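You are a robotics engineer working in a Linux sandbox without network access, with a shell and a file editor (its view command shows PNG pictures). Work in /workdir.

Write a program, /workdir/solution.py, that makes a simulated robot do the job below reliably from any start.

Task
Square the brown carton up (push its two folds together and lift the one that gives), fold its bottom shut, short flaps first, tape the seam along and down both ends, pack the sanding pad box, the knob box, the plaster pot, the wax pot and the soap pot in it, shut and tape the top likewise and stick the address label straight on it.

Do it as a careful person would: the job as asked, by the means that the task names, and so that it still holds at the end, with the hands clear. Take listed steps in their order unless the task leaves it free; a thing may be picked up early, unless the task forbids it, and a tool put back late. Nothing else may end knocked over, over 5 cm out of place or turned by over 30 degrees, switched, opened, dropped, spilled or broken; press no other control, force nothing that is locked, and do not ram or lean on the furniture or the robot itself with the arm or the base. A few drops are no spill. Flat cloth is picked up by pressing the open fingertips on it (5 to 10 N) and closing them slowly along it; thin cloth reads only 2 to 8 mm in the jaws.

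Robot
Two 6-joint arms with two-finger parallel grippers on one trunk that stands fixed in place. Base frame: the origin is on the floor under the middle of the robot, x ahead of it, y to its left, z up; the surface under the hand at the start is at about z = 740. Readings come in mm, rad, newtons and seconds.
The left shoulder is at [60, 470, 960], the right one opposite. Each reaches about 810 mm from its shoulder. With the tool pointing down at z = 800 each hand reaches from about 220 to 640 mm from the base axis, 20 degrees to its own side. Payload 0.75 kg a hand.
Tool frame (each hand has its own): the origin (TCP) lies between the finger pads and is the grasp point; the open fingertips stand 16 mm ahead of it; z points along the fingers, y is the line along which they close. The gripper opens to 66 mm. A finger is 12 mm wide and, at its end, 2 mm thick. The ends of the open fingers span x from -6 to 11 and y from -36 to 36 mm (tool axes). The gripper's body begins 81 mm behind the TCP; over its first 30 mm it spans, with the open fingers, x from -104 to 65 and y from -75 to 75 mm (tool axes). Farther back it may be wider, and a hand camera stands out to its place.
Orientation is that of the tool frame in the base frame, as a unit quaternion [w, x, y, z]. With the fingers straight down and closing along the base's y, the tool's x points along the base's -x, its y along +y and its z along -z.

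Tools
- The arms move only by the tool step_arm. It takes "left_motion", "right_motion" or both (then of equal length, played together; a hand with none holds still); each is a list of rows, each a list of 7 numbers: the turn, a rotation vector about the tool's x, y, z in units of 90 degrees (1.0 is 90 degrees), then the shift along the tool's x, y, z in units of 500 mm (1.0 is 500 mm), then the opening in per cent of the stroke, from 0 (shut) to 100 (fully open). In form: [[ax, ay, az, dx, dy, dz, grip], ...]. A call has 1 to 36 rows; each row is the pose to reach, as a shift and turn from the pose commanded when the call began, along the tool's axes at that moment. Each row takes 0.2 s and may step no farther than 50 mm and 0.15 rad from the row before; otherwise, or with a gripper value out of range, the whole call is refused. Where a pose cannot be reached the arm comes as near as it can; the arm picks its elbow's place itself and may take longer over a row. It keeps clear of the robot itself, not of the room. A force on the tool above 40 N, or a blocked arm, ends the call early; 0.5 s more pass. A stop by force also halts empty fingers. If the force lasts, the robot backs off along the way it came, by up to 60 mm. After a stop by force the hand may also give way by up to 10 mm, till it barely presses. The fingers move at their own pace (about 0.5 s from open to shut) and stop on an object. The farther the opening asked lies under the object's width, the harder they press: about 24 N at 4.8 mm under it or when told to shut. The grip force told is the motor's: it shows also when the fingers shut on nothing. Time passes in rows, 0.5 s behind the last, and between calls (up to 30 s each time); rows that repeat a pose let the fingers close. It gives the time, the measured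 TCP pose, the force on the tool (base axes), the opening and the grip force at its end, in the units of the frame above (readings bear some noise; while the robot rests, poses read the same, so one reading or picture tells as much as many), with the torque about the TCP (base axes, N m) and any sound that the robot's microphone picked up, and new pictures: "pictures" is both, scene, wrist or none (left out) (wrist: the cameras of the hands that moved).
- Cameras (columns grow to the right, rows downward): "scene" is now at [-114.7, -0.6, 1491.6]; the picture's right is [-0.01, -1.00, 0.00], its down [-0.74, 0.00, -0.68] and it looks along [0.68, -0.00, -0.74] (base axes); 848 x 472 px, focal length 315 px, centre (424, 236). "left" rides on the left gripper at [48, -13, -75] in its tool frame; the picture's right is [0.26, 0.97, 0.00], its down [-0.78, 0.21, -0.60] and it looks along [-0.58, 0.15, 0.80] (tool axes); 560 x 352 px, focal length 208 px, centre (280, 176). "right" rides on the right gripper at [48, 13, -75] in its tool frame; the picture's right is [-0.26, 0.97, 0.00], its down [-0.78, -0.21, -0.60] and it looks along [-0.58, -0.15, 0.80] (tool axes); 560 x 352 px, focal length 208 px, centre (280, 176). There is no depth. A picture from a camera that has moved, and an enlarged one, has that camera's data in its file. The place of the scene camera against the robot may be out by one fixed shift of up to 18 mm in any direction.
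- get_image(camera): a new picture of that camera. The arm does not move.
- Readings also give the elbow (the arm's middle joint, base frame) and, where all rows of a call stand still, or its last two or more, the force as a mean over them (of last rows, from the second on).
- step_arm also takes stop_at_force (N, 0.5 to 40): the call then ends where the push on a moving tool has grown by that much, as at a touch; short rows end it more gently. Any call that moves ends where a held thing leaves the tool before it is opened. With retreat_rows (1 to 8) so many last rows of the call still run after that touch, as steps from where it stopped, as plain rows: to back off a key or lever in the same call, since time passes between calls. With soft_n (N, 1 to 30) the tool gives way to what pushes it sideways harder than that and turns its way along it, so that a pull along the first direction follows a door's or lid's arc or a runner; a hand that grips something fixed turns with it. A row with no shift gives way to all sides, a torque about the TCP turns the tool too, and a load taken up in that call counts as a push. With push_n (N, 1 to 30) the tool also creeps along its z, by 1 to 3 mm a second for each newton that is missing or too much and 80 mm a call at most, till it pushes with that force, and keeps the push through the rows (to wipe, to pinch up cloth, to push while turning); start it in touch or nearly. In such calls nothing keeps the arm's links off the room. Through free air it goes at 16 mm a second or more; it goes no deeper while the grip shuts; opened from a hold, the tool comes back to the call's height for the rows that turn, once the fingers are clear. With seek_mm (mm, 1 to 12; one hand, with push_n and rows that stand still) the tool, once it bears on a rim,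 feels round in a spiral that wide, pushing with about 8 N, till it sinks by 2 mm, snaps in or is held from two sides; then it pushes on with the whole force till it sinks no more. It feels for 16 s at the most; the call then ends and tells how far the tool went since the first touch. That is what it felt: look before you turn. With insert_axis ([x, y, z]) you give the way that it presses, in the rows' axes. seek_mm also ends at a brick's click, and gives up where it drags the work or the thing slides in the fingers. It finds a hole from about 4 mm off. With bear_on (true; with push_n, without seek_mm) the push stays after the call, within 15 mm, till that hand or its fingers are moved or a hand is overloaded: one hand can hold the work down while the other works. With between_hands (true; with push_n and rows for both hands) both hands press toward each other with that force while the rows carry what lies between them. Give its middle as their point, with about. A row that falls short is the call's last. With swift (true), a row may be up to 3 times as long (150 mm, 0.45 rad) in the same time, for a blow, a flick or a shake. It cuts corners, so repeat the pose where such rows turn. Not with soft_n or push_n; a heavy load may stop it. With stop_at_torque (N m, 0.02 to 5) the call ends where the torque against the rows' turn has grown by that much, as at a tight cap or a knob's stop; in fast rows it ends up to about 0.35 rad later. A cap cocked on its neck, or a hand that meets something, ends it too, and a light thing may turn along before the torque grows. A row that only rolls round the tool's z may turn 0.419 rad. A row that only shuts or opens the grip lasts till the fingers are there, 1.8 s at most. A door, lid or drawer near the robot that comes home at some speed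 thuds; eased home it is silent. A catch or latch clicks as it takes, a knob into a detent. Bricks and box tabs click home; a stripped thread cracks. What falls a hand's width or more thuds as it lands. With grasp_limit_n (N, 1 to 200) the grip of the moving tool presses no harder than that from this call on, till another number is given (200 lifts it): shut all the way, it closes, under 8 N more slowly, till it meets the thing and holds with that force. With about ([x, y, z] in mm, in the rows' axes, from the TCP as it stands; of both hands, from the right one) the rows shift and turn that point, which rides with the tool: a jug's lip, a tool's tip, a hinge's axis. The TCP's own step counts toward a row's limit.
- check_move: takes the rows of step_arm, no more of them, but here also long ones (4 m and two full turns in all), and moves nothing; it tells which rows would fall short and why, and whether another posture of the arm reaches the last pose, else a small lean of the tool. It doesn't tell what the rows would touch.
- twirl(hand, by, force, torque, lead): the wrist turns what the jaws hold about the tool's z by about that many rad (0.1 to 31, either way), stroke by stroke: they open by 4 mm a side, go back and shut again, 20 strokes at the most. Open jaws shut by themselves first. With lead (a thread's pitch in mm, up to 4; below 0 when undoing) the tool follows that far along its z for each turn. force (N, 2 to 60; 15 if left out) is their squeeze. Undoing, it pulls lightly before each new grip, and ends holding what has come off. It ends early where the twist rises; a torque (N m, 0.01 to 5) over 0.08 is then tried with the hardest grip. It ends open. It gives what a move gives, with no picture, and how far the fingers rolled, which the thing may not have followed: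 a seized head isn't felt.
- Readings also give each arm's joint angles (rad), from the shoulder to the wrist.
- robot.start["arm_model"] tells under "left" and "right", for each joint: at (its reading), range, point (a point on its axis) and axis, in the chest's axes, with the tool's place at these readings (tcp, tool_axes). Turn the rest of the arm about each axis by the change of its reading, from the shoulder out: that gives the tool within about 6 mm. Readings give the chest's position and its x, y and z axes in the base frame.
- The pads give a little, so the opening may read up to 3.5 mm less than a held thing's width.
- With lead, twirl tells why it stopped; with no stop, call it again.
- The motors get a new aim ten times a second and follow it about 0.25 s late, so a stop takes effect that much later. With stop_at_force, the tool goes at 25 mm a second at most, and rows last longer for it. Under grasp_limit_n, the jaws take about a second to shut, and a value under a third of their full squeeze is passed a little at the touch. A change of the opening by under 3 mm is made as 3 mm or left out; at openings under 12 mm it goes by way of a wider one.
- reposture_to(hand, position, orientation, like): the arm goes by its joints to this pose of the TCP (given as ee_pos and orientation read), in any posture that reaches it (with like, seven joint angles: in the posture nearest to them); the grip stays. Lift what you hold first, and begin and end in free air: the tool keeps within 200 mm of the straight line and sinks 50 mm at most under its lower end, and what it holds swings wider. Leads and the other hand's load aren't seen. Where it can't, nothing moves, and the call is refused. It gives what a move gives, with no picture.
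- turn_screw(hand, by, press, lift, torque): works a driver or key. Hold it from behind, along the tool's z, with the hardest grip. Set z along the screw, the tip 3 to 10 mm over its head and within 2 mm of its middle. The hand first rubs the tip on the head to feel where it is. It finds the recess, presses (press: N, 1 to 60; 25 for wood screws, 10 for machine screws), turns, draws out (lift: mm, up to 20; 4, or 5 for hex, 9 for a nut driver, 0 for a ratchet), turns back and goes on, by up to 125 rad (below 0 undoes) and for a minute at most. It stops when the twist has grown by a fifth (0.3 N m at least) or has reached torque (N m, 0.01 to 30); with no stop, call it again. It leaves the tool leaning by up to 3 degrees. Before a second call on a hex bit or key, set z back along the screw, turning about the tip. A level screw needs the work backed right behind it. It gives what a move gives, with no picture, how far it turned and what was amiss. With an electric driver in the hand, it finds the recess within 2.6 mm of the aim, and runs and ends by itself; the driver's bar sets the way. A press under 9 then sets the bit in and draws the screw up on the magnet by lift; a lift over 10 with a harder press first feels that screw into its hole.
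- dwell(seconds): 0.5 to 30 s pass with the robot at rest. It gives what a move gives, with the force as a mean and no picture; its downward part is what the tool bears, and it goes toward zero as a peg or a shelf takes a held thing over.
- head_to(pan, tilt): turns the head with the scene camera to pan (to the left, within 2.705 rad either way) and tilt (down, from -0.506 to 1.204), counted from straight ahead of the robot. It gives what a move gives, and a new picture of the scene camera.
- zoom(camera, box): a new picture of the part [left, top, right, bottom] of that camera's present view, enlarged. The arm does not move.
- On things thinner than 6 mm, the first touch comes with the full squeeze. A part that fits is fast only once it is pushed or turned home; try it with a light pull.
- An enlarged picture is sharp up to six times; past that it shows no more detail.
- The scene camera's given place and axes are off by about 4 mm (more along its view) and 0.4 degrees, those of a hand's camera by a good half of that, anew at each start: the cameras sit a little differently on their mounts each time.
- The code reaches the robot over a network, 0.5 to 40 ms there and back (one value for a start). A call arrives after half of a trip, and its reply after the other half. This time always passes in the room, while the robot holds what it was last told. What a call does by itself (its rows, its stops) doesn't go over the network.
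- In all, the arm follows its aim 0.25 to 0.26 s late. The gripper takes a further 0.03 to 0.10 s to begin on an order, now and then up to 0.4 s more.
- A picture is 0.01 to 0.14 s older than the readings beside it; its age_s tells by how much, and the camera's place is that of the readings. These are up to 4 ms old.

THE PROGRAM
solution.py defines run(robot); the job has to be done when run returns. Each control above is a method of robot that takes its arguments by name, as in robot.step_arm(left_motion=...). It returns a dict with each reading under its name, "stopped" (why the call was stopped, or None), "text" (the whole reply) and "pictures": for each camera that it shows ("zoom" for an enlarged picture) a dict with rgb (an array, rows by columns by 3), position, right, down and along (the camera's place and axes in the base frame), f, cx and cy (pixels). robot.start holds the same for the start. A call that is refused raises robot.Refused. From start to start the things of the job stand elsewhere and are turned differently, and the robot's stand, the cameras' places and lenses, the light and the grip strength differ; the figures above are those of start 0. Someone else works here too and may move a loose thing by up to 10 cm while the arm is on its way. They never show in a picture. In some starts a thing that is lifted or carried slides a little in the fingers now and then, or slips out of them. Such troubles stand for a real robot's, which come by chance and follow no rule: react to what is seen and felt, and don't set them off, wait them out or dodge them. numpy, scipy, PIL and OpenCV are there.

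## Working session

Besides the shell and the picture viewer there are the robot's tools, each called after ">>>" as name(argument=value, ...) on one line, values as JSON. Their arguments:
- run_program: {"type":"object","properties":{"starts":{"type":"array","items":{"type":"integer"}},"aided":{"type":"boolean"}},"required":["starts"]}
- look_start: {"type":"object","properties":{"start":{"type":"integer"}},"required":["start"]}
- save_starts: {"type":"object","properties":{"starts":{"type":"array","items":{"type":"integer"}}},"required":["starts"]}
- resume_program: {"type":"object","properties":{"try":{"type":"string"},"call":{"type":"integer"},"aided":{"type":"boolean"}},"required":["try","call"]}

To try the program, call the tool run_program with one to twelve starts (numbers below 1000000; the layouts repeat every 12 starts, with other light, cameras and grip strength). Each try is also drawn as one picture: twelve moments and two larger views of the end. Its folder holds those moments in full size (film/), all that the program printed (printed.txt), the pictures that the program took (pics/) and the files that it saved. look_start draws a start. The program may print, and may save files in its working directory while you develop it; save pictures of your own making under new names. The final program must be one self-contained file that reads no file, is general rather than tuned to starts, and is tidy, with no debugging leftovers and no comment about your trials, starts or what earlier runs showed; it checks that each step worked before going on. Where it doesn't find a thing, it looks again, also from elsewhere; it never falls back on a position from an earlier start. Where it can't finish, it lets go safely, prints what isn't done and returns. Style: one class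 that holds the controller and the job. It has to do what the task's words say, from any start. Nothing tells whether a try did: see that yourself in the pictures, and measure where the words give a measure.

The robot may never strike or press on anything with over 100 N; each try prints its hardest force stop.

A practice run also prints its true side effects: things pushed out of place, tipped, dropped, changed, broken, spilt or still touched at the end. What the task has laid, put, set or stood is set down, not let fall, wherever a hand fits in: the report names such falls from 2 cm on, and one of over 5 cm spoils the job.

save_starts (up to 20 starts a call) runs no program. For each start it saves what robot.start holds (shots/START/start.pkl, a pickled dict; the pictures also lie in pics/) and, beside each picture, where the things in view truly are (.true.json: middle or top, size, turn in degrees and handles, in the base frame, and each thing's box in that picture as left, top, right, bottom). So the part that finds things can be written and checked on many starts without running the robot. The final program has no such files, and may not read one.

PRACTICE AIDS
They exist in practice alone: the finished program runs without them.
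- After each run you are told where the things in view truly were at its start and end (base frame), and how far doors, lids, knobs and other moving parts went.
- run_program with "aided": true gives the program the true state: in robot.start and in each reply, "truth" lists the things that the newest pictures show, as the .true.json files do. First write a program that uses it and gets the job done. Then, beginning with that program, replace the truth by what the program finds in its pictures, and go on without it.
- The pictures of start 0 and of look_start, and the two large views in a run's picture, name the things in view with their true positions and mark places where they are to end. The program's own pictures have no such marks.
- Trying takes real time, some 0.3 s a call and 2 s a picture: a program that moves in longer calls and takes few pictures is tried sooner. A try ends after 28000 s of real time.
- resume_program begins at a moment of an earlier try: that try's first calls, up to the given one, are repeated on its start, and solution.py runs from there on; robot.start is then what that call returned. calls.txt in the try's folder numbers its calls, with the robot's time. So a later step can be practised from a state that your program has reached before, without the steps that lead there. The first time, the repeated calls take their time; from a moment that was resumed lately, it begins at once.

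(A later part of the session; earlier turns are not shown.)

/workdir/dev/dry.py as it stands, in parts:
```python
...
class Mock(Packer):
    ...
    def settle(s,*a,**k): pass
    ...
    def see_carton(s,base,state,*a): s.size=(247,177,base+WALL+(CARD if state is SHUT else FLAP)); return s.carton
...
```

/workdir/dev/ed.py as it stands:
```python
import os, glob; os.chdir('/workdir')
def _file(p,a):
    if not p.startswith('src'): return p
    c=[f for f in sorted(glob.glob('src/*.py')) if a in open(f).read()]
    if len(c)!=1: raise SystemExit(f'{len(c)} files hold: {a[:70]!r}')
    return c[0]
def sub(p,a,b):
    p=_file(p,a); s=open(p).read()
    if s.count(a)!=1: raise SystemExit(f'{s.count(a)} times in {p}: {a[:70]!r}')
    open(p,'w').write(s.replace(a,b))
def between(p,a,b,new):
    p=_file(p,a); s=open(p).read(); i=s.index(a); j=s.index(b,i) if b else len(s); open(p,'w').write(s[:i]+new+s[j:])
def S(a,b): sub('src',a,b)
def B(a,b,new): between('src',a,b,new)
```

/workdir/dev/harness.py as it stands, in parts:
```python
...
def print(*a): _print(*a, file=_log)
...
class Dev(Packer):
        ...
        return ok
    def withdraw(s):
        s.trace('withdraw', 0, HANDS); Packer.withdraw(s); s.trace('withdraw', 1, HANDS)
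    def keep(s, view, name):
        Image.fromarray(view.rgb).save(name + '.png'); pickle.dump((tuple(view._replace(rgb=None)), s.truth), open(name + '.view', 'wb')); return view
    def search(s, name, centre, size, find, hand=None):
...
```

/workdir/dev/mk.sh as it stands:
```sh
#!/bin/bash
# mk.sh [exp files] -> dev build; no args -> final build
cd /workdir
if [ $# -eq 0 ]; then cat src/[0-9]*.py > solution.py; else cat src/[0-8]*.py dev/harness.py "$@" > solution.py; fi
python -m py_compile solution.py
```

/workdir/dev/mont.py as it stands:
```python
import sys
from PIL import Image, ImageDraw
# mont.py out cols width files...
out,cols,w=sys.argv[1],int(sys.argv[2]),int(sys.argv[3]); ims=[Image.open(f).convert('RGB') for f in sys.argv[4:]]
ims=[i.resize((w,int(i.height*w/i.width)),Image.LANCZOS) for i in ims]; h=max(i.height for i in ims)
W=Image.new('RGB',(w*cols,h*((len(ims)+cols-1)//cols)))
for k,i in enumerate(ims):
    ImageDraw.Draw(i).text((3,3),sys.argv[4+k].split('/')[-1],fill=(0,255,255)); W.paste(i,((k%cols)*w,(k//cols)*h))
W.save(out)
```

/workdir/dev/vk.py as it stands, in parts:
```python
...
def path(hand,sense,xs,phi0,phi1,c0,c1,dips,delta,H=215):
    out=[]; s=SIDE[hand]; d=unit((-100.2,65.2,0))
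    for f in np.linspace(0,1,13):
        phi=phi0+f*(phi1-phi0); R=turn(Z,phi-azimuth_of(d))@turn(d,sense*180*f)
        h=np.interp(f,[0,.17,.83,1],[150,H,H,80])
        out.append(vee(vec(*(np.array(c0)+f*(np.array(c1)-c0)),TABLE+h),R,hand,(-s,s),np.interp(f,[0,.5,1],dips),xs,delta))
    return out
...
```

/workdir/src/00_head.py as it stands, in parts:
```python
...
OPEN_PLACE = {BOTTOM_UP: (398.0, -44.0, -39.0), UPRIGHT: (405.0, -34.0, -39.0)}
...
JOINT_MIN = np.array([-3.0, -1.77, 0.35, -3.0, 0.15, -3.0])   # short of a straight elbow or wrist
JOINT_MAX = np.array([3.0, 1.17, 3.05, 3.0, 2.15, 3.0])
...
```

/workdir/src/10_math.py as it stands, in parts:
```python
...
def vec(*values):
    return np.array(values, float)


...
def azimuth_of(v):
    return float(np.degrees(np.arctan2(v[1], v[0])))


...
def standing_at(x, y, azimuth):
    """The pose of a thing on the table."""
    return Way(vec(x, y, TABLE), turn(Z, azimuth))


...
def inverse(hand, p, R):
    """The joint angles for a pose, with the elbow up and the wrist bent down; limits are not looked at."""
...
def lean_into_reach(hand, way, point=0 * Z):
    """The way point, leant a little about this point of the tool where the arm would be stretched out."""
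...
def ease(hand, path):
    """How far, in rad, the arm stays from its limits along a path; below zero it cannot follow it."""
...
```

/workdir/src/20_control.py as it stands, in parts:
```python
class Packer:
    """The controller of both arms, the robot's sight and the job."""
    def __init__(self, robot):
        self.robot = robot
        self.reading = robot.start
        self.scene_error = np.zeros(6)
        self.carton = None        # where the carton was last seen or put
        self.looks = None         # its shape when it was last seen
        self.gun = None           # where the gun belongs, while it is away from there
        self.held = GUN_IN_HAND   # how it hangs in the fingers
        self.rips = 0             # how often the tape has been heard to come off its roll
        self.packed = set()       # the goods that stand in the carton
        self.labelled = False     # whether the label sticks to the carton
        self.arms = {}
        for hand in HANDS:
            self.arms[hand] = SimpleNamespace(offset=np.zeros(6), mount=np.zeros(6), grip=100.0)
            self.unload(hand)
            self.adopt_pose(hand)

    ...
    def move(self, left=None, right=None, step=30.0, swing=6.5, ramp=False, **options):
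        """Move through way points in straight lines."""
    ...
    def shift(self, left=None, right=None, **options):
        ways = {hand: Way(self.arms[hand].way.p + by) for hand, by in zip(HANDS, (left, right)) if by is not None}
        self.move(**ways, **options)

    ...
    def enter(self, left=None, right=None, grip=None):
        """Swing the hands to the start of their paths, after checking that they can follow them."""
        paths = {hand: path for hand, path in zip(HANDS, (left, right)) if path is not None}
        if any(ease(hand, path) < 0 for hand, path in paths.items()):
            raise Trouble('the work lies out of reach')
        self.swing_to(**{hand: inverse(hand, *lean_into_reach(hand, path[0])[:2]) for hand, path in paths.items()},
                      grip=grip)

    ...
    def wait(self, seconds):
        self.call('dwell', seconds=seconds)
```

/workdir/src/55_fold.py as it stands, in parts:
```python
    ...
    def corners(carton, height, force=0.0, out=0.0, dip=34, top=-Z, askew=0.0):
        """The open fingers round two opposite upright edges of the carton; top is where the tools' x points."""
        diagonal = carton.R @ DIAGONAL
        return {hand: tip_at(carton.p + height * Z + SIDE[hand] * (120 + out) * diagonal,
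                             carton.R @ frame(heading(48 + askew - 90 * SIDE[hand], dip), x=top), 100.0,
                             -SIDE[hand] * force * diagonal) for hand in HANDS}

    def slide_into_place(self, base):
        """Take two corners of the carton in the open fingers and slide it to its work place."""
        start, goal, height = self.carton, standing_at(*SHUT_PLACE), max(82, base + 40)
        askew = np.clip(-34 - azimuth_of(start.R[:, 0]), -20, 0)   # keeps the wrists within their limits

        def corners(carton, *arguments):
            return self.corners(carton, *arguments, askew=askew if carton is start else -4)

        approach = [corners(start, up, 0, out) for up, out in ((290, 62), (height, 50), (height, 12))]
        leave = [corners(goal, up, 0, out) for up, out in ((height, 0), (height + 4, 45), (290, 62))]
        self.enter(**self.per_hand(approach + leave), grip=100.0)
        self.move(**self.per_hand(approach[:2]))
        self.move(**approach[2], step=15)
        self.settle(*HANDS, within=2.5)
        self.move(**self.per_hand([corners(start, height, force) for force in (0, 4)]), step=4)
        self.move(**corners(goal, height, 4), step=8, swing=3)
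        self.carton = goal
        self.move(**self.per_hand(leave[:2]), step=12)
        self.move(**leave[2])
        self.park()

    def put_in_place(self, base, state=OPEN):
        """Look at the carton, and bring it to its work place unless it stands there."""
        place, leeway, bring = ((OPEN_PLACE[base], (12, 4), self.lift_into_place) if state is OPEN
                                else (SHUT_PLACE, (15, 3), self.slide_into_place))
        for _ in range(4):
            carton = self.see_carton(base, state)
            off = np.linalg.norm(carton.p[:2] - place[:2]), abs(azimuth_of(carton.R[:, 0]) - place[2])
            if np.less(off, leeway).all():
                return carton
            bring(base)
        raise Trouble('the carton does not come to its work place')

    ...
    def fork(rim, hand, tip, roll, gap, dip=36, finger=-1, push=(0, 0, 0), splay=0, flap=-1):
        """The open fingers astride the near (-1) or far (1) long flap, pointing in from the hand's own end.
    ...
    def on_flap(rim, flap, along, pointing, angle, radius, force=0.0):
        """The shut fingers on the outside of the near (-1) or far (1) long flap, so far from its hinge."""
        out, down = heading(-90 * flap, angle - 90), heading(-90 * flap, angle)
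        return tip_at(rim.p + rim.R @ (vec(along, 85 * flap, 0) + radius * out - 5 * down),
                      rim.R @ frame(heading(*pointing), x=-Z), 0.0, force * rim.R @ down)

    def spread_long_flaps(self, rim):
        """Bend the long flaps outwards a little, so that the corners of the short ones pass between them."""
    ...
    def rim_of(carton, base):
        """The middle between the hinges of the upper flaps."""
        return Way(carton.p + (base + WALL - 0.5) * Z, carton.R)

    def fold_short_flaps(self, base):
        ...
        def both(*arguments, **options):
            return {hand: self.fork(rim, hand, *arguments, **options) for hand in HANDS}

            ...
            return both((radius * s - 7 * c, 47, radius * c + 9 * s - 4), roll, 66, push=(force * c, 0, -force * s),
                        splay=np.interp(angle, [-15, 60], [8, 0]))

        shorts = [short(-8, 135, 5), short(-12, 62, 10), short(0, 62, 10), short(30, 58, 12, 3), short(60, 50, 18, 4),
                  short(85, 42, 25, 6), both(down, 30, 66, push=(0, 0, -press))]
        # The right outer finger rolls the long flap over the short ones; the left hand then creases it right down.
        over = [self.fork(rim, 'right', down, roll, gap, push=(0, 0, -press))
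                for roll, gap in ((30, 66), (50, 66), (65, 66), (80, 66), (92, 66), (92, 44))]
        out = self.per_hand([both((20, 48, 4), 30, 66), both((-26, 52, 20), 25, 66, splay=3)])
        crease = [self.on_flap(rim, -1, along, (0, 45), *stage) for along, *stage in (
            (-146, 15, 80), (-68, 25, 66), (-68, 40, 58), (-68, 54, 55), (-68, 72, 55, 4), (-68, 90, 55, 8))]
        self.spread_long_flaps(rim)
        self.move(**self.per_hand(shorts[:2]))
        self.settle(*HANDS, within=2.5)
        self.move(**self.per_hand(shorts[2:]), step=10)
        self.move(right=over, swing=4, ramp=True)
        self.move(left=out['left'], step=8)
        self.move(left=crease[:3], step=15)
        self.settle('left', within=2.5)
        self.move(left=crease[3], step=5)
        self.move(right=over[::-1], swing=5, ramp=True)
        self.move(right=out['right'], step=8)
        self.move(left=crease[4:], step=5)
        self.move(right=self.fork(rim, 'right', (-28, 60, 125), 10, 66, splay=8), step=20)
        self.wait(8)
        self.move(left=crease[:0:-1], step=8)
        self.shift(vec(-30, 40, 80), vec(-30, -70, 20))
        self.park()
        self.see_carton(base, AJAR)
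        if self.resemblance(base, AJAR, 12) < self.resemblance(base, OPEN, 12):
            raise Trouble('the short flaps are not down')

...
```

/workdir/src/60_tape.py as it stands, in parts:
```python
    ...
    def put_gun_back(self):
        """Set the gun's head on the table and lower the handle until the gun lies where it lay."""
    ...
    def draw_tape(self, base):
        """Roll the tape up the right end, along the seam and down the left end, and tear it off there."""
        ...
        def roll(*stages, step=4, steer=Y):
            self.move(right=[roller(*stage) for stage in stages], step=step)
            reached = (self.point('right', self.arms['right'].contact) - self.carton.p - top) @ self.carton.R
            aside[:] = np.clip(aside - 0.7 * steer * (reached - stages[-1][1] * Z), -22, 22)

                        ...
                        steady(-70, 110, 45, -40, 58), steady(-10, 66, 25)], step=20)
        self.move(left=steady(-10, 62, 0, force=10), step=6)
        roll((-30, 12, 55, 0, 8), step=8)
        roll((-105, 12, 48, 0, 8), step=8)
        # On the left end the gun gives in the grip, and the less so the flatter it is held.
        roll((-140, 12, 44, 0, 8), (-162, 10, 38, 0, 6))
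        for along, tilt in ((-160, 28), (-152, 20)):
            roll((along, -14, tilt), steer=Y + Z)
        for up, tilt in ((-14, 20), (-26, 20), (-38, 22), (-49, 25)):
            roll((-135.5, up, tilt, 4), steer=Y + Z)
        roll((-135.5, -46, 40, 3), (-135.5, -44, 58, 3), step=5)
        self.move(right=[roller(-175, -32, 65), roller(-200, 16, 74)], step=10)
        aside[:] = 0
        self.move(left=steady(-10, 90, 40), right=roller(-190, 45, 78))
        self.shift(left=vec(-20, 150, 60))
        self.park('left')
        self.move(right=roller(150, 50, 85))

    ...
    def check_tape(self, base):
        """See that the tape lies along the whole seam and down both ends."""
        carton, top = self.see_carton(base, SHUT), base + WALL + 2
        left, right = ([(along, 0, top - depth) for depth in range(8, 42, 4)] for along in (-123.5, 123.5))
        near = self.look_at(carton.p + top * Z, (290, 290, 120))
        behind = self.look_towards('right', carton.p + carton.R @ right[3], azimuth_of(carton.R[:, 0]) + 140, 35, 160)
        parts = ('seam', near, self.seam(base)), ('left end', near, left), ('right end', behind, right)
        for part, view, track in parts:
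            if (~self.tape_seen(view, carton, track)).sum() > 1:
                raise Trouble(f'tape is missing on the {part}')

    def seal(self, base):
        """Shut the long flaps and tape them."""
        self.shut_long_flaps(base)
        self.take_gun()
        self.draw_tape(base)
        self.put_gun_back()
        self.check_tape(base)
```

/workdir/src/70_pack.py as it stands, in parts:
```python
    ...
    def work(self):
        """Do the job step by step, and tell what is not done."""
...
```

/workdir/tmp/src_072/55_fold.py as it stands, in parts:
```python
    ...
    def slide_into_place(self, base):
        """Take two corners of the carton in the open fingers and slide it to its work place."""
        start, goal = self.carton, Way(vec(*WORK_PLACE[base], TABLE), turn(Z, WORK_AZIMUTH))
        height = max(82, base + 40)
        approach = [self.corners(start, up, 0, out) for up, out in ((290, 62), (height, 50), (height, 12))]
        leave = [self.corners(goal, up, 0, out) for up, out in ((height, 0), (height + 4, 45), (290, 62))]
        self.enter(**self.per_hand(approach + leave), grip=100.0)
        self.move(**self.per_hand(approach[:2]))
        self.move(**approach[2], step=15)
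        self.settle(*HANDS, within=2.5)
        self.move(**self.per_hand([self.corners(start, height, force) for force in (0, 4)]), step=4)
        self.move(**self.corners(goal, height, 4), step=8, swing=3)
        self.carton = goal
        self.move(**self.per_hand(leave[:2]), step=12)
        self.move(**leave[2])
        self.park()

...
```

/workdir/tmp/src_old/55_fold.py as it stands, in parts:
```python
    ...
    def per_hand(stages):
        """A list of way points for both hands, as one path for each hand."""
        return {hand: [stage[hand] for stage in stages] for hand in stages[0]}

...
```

```bash
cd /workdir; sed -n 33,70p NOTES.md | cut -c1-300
```

```text
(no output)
```

```bash
cd /workdir && ls runs/074_start31/*draw_5* runs/074_start31/*tapeL*; python dev/mont.py tmp/m.jpg 3 560 runs/074_start31/233_draw_52.jpg runs/074_start31/237_draw_52.jpg runs/074_start31/239_draw_52.jpg runs/074_start31/241_draw_53.jpg runs/074_start31/243_draw_54.jpg runs/074_start31/*tapeL.png
```

```text
runs/074_start31/230_draw_50.jpg
runs/074_start31/232_draw_50.jpg
runs/074_start31/234_draw_52.jpg
runs/074_start31/236_draw_52.jpg
runs/074_start31/238_draw_52.jpg
runs/074_start31/240_draw_52.jpg
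runs/074_start31/242_draw_53.jpg
runs/074_start31/244_draw_54.jpg
runs/074_start31/246_draw_56.jpg
runs/074_start31/248_draw_57.jpg
runs/074_start31/251_draw_59.jpg
runs/074_start31/268_tapeL.png
runs/074_start31/268_tapeL.viewTraceback (most recent call last):
  File "/workdir/dev/mont.py", line 4, in <module>
    out,cols,w=sys.argv[1],int(sys.argv[2]),int(sys.argv[3]); ims=[Image.open(f).convert('RGB') for f in sys.argv[4:]]
                                                                   ~~~~~~~~~~^^^
    fp = builtins.open(filename, "rb")
FileNotFoundError: [Errno 2] No such file or directory: 'runs/074_start31/233_draw_52.jpg'
```

```bash
cd /workdir && d=runs/074_start31; python dev/mont.py tmp/m.jpg 3 600 $d/234_draw_52.jpg $d/238_draw_52.jpg $d/240_draw_52.jpg $d/242_draw_53.jpg $d/244_draw_54.jpg $d/268_tapeL.png
```

```text
(no output)
```

View /workdir/tmp/m.jpg

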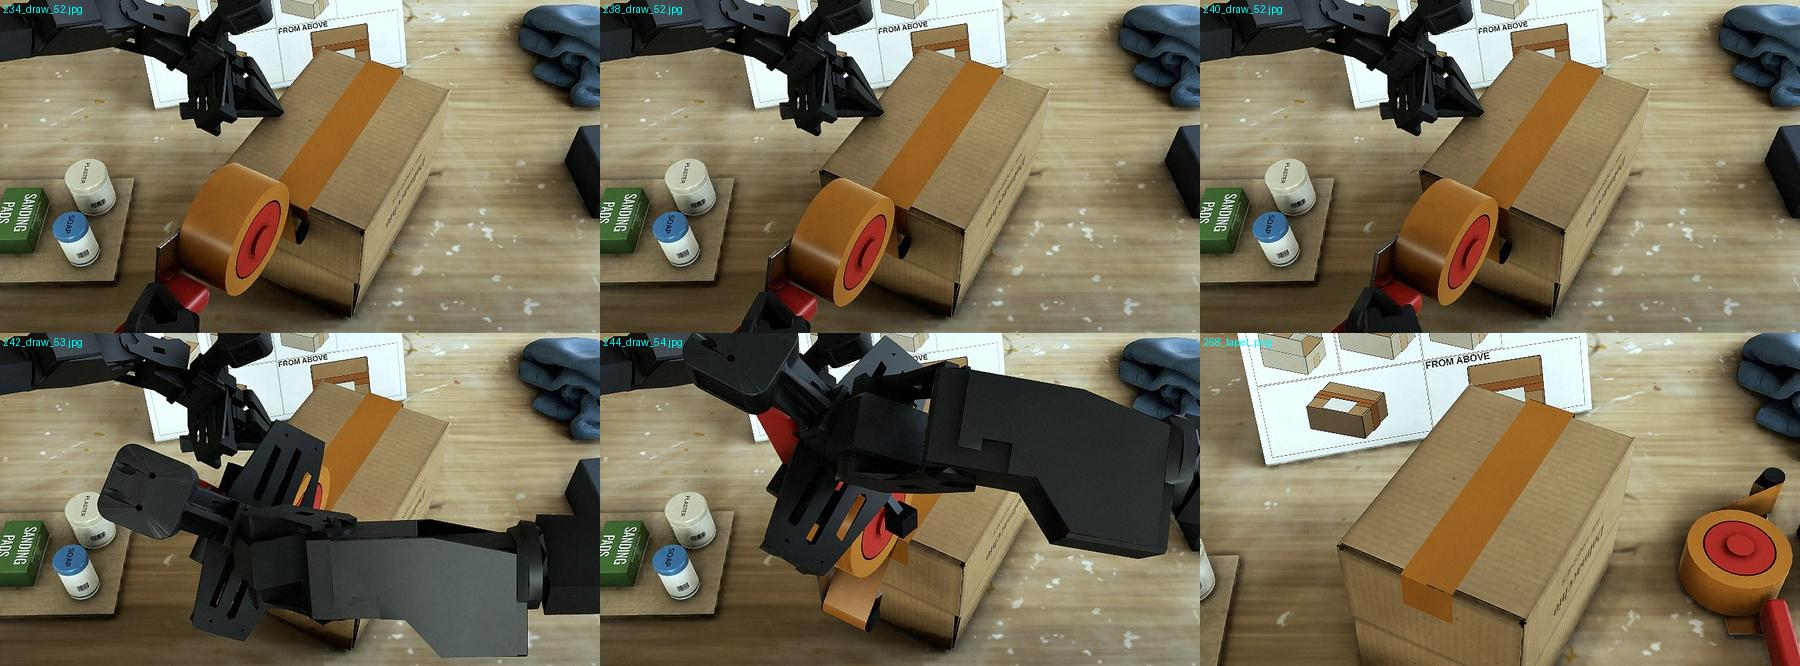

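```bash
cd /workdir && cat > tmp/ed7.py <<'EOF'
import sys; sys.path.insert(0,'/workdir/dev')
from ed import *
B("        askew = np.clip(-34","        self.enter(**self.per_hand(approach + leave), grip=100.0)","""        corners = self.corners
        for askew in range(0, -21, -4):   # no more than the wrists need
            approach = [corners(start, up, 0, out, askew=askew) for up, out in ((290, 62), (height, 50), (height, 12))]
            if all(ease(hand, path) > 0.02 for hand, path in self.per_hand(approach).items()):
                break
        leave = [corners(goal, up, 0, out) for up, out in ((height, 0), (height + 4, 45), (290, 62))]
""")
S("[corners(start, height, force) for force in (0, 4)]","[corners(start, height, force, askew=askew) for force in (0, 4)]")
B("        for _ in range(4):\n            carton = self.see_carton(base, state)","            bring(base)","""        for slack in (1, 1, 1.5, 2):
            carton = self.see_carton(base, state)
            off = vec(np.linalg.norm(carton.p[:2] - place[:2]), abs(azimuth_of(carton.R[:, 0]) - place[2]))
            if (off / slack < leeway).all():
                return carton
""")
B("        out = self.per_hand([both((20, 48, 4)","        self.spread_long_flaps(rim)","""        left_out = [self.fork(rim, 'left', *stage) for stage in (((20, 48, 4), 30, 66), ((-26, 52, 20), 25, 66))]
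        right_out = [self.fork(rim, 'right', tip, 92, 66, push=(0, 0, -force))
                     for tip, force in (((22, 47, 1), 6), ((8, 47, 4), 3), ((-10, 47, 5), 0), ((-30, 47, 14), 0))]
        crease = [self.on_flap(rim, -1, along, (0, 45), *stage) for along, *stage in (
            (-146, 15, 80), (-68, 25, 66), (-68, 50, 58), (-68, 64, 55, 3), (-68, 71, 55, 3), (-68, 80, 55, 4),
            (-68, 90, 55, 8))]
""")
B("        self.move(left=out['left'], step=8)","        self.shift(vec(-30, 40, 80)","""        self.move(left=left_out, step=8)
        self.move(left=crease[:3], step=15)
        self.settle('left', within=2.5)
        self.move(left=crease[3], step=5)
        self.move(crease[4:], right_out, step=4, ramp=True)
        self.move(right=self.fork(rim, 'right', (-28, 60, 125), 10, 66, splay=8), step=20)
        self.wait(5)
        self.move(left=crease[:0:-1], step=8)
""")
S("""        for up, tilt in ((-14, 20), (-26, 20), (-38, 22), (-49, 25)):
            roll((-135.5, up, tilt, 4), steer=Y + Z)
""","""        for stage in ((-14, 20, 4), (-26, 20, 4.5), (-38, 22, 5), (-49, 25, 5)):
            roll((-135.5, *stage), steer=Y + Z)
        roll((-135.5, -30, 22, 6), (-135.5, -49, 25, 6.5), step=3)
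""")
S("""        self.rips = 0             # how often""","""        self.strips = 0           # how many strips of tape lie on the upper seam
        self.rips = 0             # how often""")
S("""        left, right = ([(along, 0, top - depth) for depth in range(8, 42, 4)] for along in (-123.5, 123.5))
""","""        depths = range(8, 42 if self.strips < 3 else 30, 4)   # short ends are taped over again, but not without end
        left, right = ([(along, 0, top - depth) for depth in depths] for along in (-123.5, 123.5))
""")
S("""        self.draw_tape(base)
        self.put_gun_back()
        self.check_tape(base)
""","""        self.draw_tape(base)
        self.strips += 1
        self.put_gun_back()
        self.check_tape(base)
        self.strips = 0
""")
EOF
python tmp/ed7.py && sed -i 's/        corners = self.corners\n//' src/55_fold.py && sed -n '/def slide_into_place/,/def roll_over/p' src/55_fold.py; python dev/dry.py 0 9 2>&1 | head -50 | grep -v -e '^tom up' -e 'limit6' -e label
```

```text
    def slide_into_place(self, base):
        """Take two corners of the carton in the open fingers and slide it to its work place."""
        start, goal, height = self.carton, standing_at(*SHUT_PLACE), max(82, base + 40)
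        corners = self.corners
        for askew in range(0, -21, -4):   # no more than the wrists need
            approach = [corners(start, up, 0, out, askew=askew) for up, out in ((290, 62), (height, 50), (height, 12))]
            if all(ease(hand, path) > 0.02 for hand, path in self.per_hand(approach).items()):
                break
        leave = [corners(goal, up, 0, out) for up, out in ((height, 0), (height + 4, 45), (290, 62))]
        self.enter(**self.per_hand(approach + leave), grip=100.0)
        self.move(**self.per_hand(approach[:2]))
        self.move(**approach[2], step=15)
        self.settle(*HANDS, within=2.5)
        self.move(**self.per_hand([corners(start, height, force, askew=askew) for force in (0, 4)]), step=4)
        self.move(**corners(goal, height, 4), step=8, swing=3)
        self.carton = goal
        self.move(**self.per_hand(leave[:2]), step=12)
        self.move(**leave[2])
        self.park()

    def put_in_place(self, base, state=OPEN):
        """Look at the carton, and bring it to its work place unless it stands there."""
        place, leeway, bring = ((OPEN_PLACE[base], (12, 4), self.lift_into_place) if state is OPEN
                                else (SHUT_PLACE, (15, 3), self.slide_into_place))
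        for slack in (1, 1, 1.5, 2):
            carton = self.see_carton(base, state)
            off = vec(np.linalg.norm(carton.p[:2] - place[:2]), abs(azimuth_of(carton.R[:, 0]) - place[2]))
            if (off / slack < leeway).all():
                return carton
            bring(base)
        raise Trouble('the carton does not come to its work place')

    def roll_over(self):
0    goal [420.  96.] -87 t 870 calls 317
9    goal [420.  52.] -96 t 884 calls 317
bottom shut_long_flaps:1220 HANDS 0:14 9:14
ad box pack:1458 left soap pot 0:-0
 flaps fold_short_flaps:1183 right limit2 0:0.04 9:0.04
he top shut_long_flaps:1220 HANDS 0:14 9:14
he top draw_tape:1310 right leaflet swing 0:17
ad box pack:1458 left plaster pot 9:-6
```

```bash
cd /workdir && cat > tmp/r6.py <<'EOF'
import sys; sys.argv=['x','0']
src=open('/workdir/dev/dry.py').read().split('if os.environ.get("SP")')[0]
exec(src)
for base in (0.,83.):
  P=vec(*OPEN_PLACE[base])
  for d in ((0,0,0),(0,0,-4),(0,0,4),(0,12,-4),(12,0,-4),(-12,0,-4),(0,-12,4),(-12,0,4)):
    rim=Packer.rim_of(standing_at(*(P+d)),base); r=[]
    for tip,roll,gap in (((38,47,-3),92,44),((38,47,-3),92,66),((22,47,1),92,66),((8,47,4),92,66),((-10,47,5),92,66),((-30,47,14),92,66),((-10,47,5),80,66),((-30,47,14),65,66)):
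        w=lean_into_reach('right',Packer.fork(rim,'right',tip,roll,gap)); q=inverse('right',w.p,w.R); m=np.minimum(q-JOINT_MIN,JOINT_MAX-q); r.append(f'{m.argmin()+1}:{m.min():.2f}')
    print(base,d,*r)
EOF
python tmp/r6.py; sed -n '1183p' <(cat src/[0-8]*.py)
```

```text
0.0 (0, 0, 0) 2:0.17 2:0.19 2:0.16 2:0.13 2:0.07 2:0.05 2:0.12 2:0.10
0.0 (0, 0, -4) 2:0.24 2:0.27 2:0.25 2:0.23 2:0.19 2:0.15 2:0.22 2:0.22
0.0 (0, 0, 4) 2:0.07 2:0.10 2:0.05 2:0.03 2:0.04 2:0.06 2:0.04 2:0.05
0.0 (0, 12, -4) 2:0.22 2:0.24 2:0.22 2:0.20 2:0.17 2:0.13 2:0.20 2:0.20
0.0 (12, 0, -4) 2:0.20 2:0.22 2:0.20 2:0.17 2:0.13 2:0.07 2:0.17 2:0.16
0.0 (-12, 0, -4) 2:0.29 2:0.31 2:0.29 2:0.28 2:0.25 2:0.22 2:0.27 2:0.28
0.0 (0, -12, 4) 2:0.11 2:0.13 2:0.09 2:0.04 2:0.04 2:0.06 2:0.04 2:0.05
0.0 (-12, 0, 4) 2:0.14 2:0.16 2:0.13 2:0.08 2:0.04 2:0.05 2:0.06 2:0.05
83.0 (0, 0, 0) 2:0.32 5:0.33 5:0.28 5:0.23 5:0.17 5:0.17 5:0.20 5:0.13
83.0 (0, 0, -4) 2:0.40 2:0.41 5:0.37 5:0.34 5:0.29 5:0.22 5:0.30 5:0.25
83.0 (0, 0, 4) 2:0.22 5:0.22 5:0.16 5:0.16 2:0.18 3:0.19 5:0.15 5:0.15
83.0 (0, 12, -4) 2:0.37 2:0.39 2:0.37 5:0.34 5:0.29 5:0.22 5:0.31 5:0.26
83.0 (12, 0, -4) 2:0.35 2:0.36 5:0.34 5:0.30 5:0.24 5:0.16 5:0.26 5:0.21
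83.0 (-12, 0, -4) 2:0.44 5:0.45 5:0.41 5:0.37 5:0.33 5:0.26 5:0.34 5:0.29
83.0 (0, -12, 4) 5:0.23 5:0.23 5:0.17 5:0.12 5:0.15 5:0.18 5:0.12 5:0.11
83.0 (-12, 0, 4) 5:0.27 5:0.27 5:0.22 5:0.17 5:0.14 5:0.17 5:0.12 5:0.10
        self.move(crease[4:], right_out, step=4, ramp=True)
```

```bash
cd /workdir && python - <<'EOF'
import sys; sys.path.insert(0,'/workdir/dev')
from ed import *
S("""        corners = self.corners
        for askew in range(0, -21, -4):   # no more than the wrists need
            approach = [corners(start, up, 0, out, askew=askew) for up, out in ((290, 62), (height, 50), (height, 12))]
""","""        stages = ((290, 62), (height, 50), (height, 12))
        for askew in range(0, -21, -4):   # no more than the wrists need
            approach = [self.corners(start, up, 0, out, askew=askew) for up, out in stages]
""")
S("leave = [corners(goal, up, 0, out) for up, out in ((height, 0), (height + 4, 45), (290, 62))]","leave = [self.corners(goal, up, 0, out) for up, out in ((height, 0), (height + 4, 45), (290, 62))]")
S("[corners(start, height, force, askew=askew) for force in (0, 4)]","[self.corners(start, height, force, askew=askew) for force in (0, 4)]")
S("self.move(**corners(goal, height, 4), step=8, swing=3)","self.move(**self.corners(goal, height, 4), step=8, swing=3)")
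sub('dev/harness.py',"""    def withdraw(s):
""","""    def withdraw(s):
        s.fails = getattr(s, 'fails', 0) + 1
        if s.fails > getattr(s, 'maxfail', 99): raise KeyboardInterrupt
""")
EOF
cat > dev/e3.py <<'EOF'
def run(robot):
    d = Dev(robot, stop=5); d.maxfail = 1
    try: d.work()
    except KeyboardInterrupt: print('== gave up')
EOF
python dev/dry.py 0 | head -3; dev/mk.sh dev/e3.py; cp -r src tmp/src_075
```

```text
0    goal [420.  96.] -87 t 870 calls 317
tom up roll_up:990 left deck 0:16
tom up take_short_flaps:974 left deck 0:16
```

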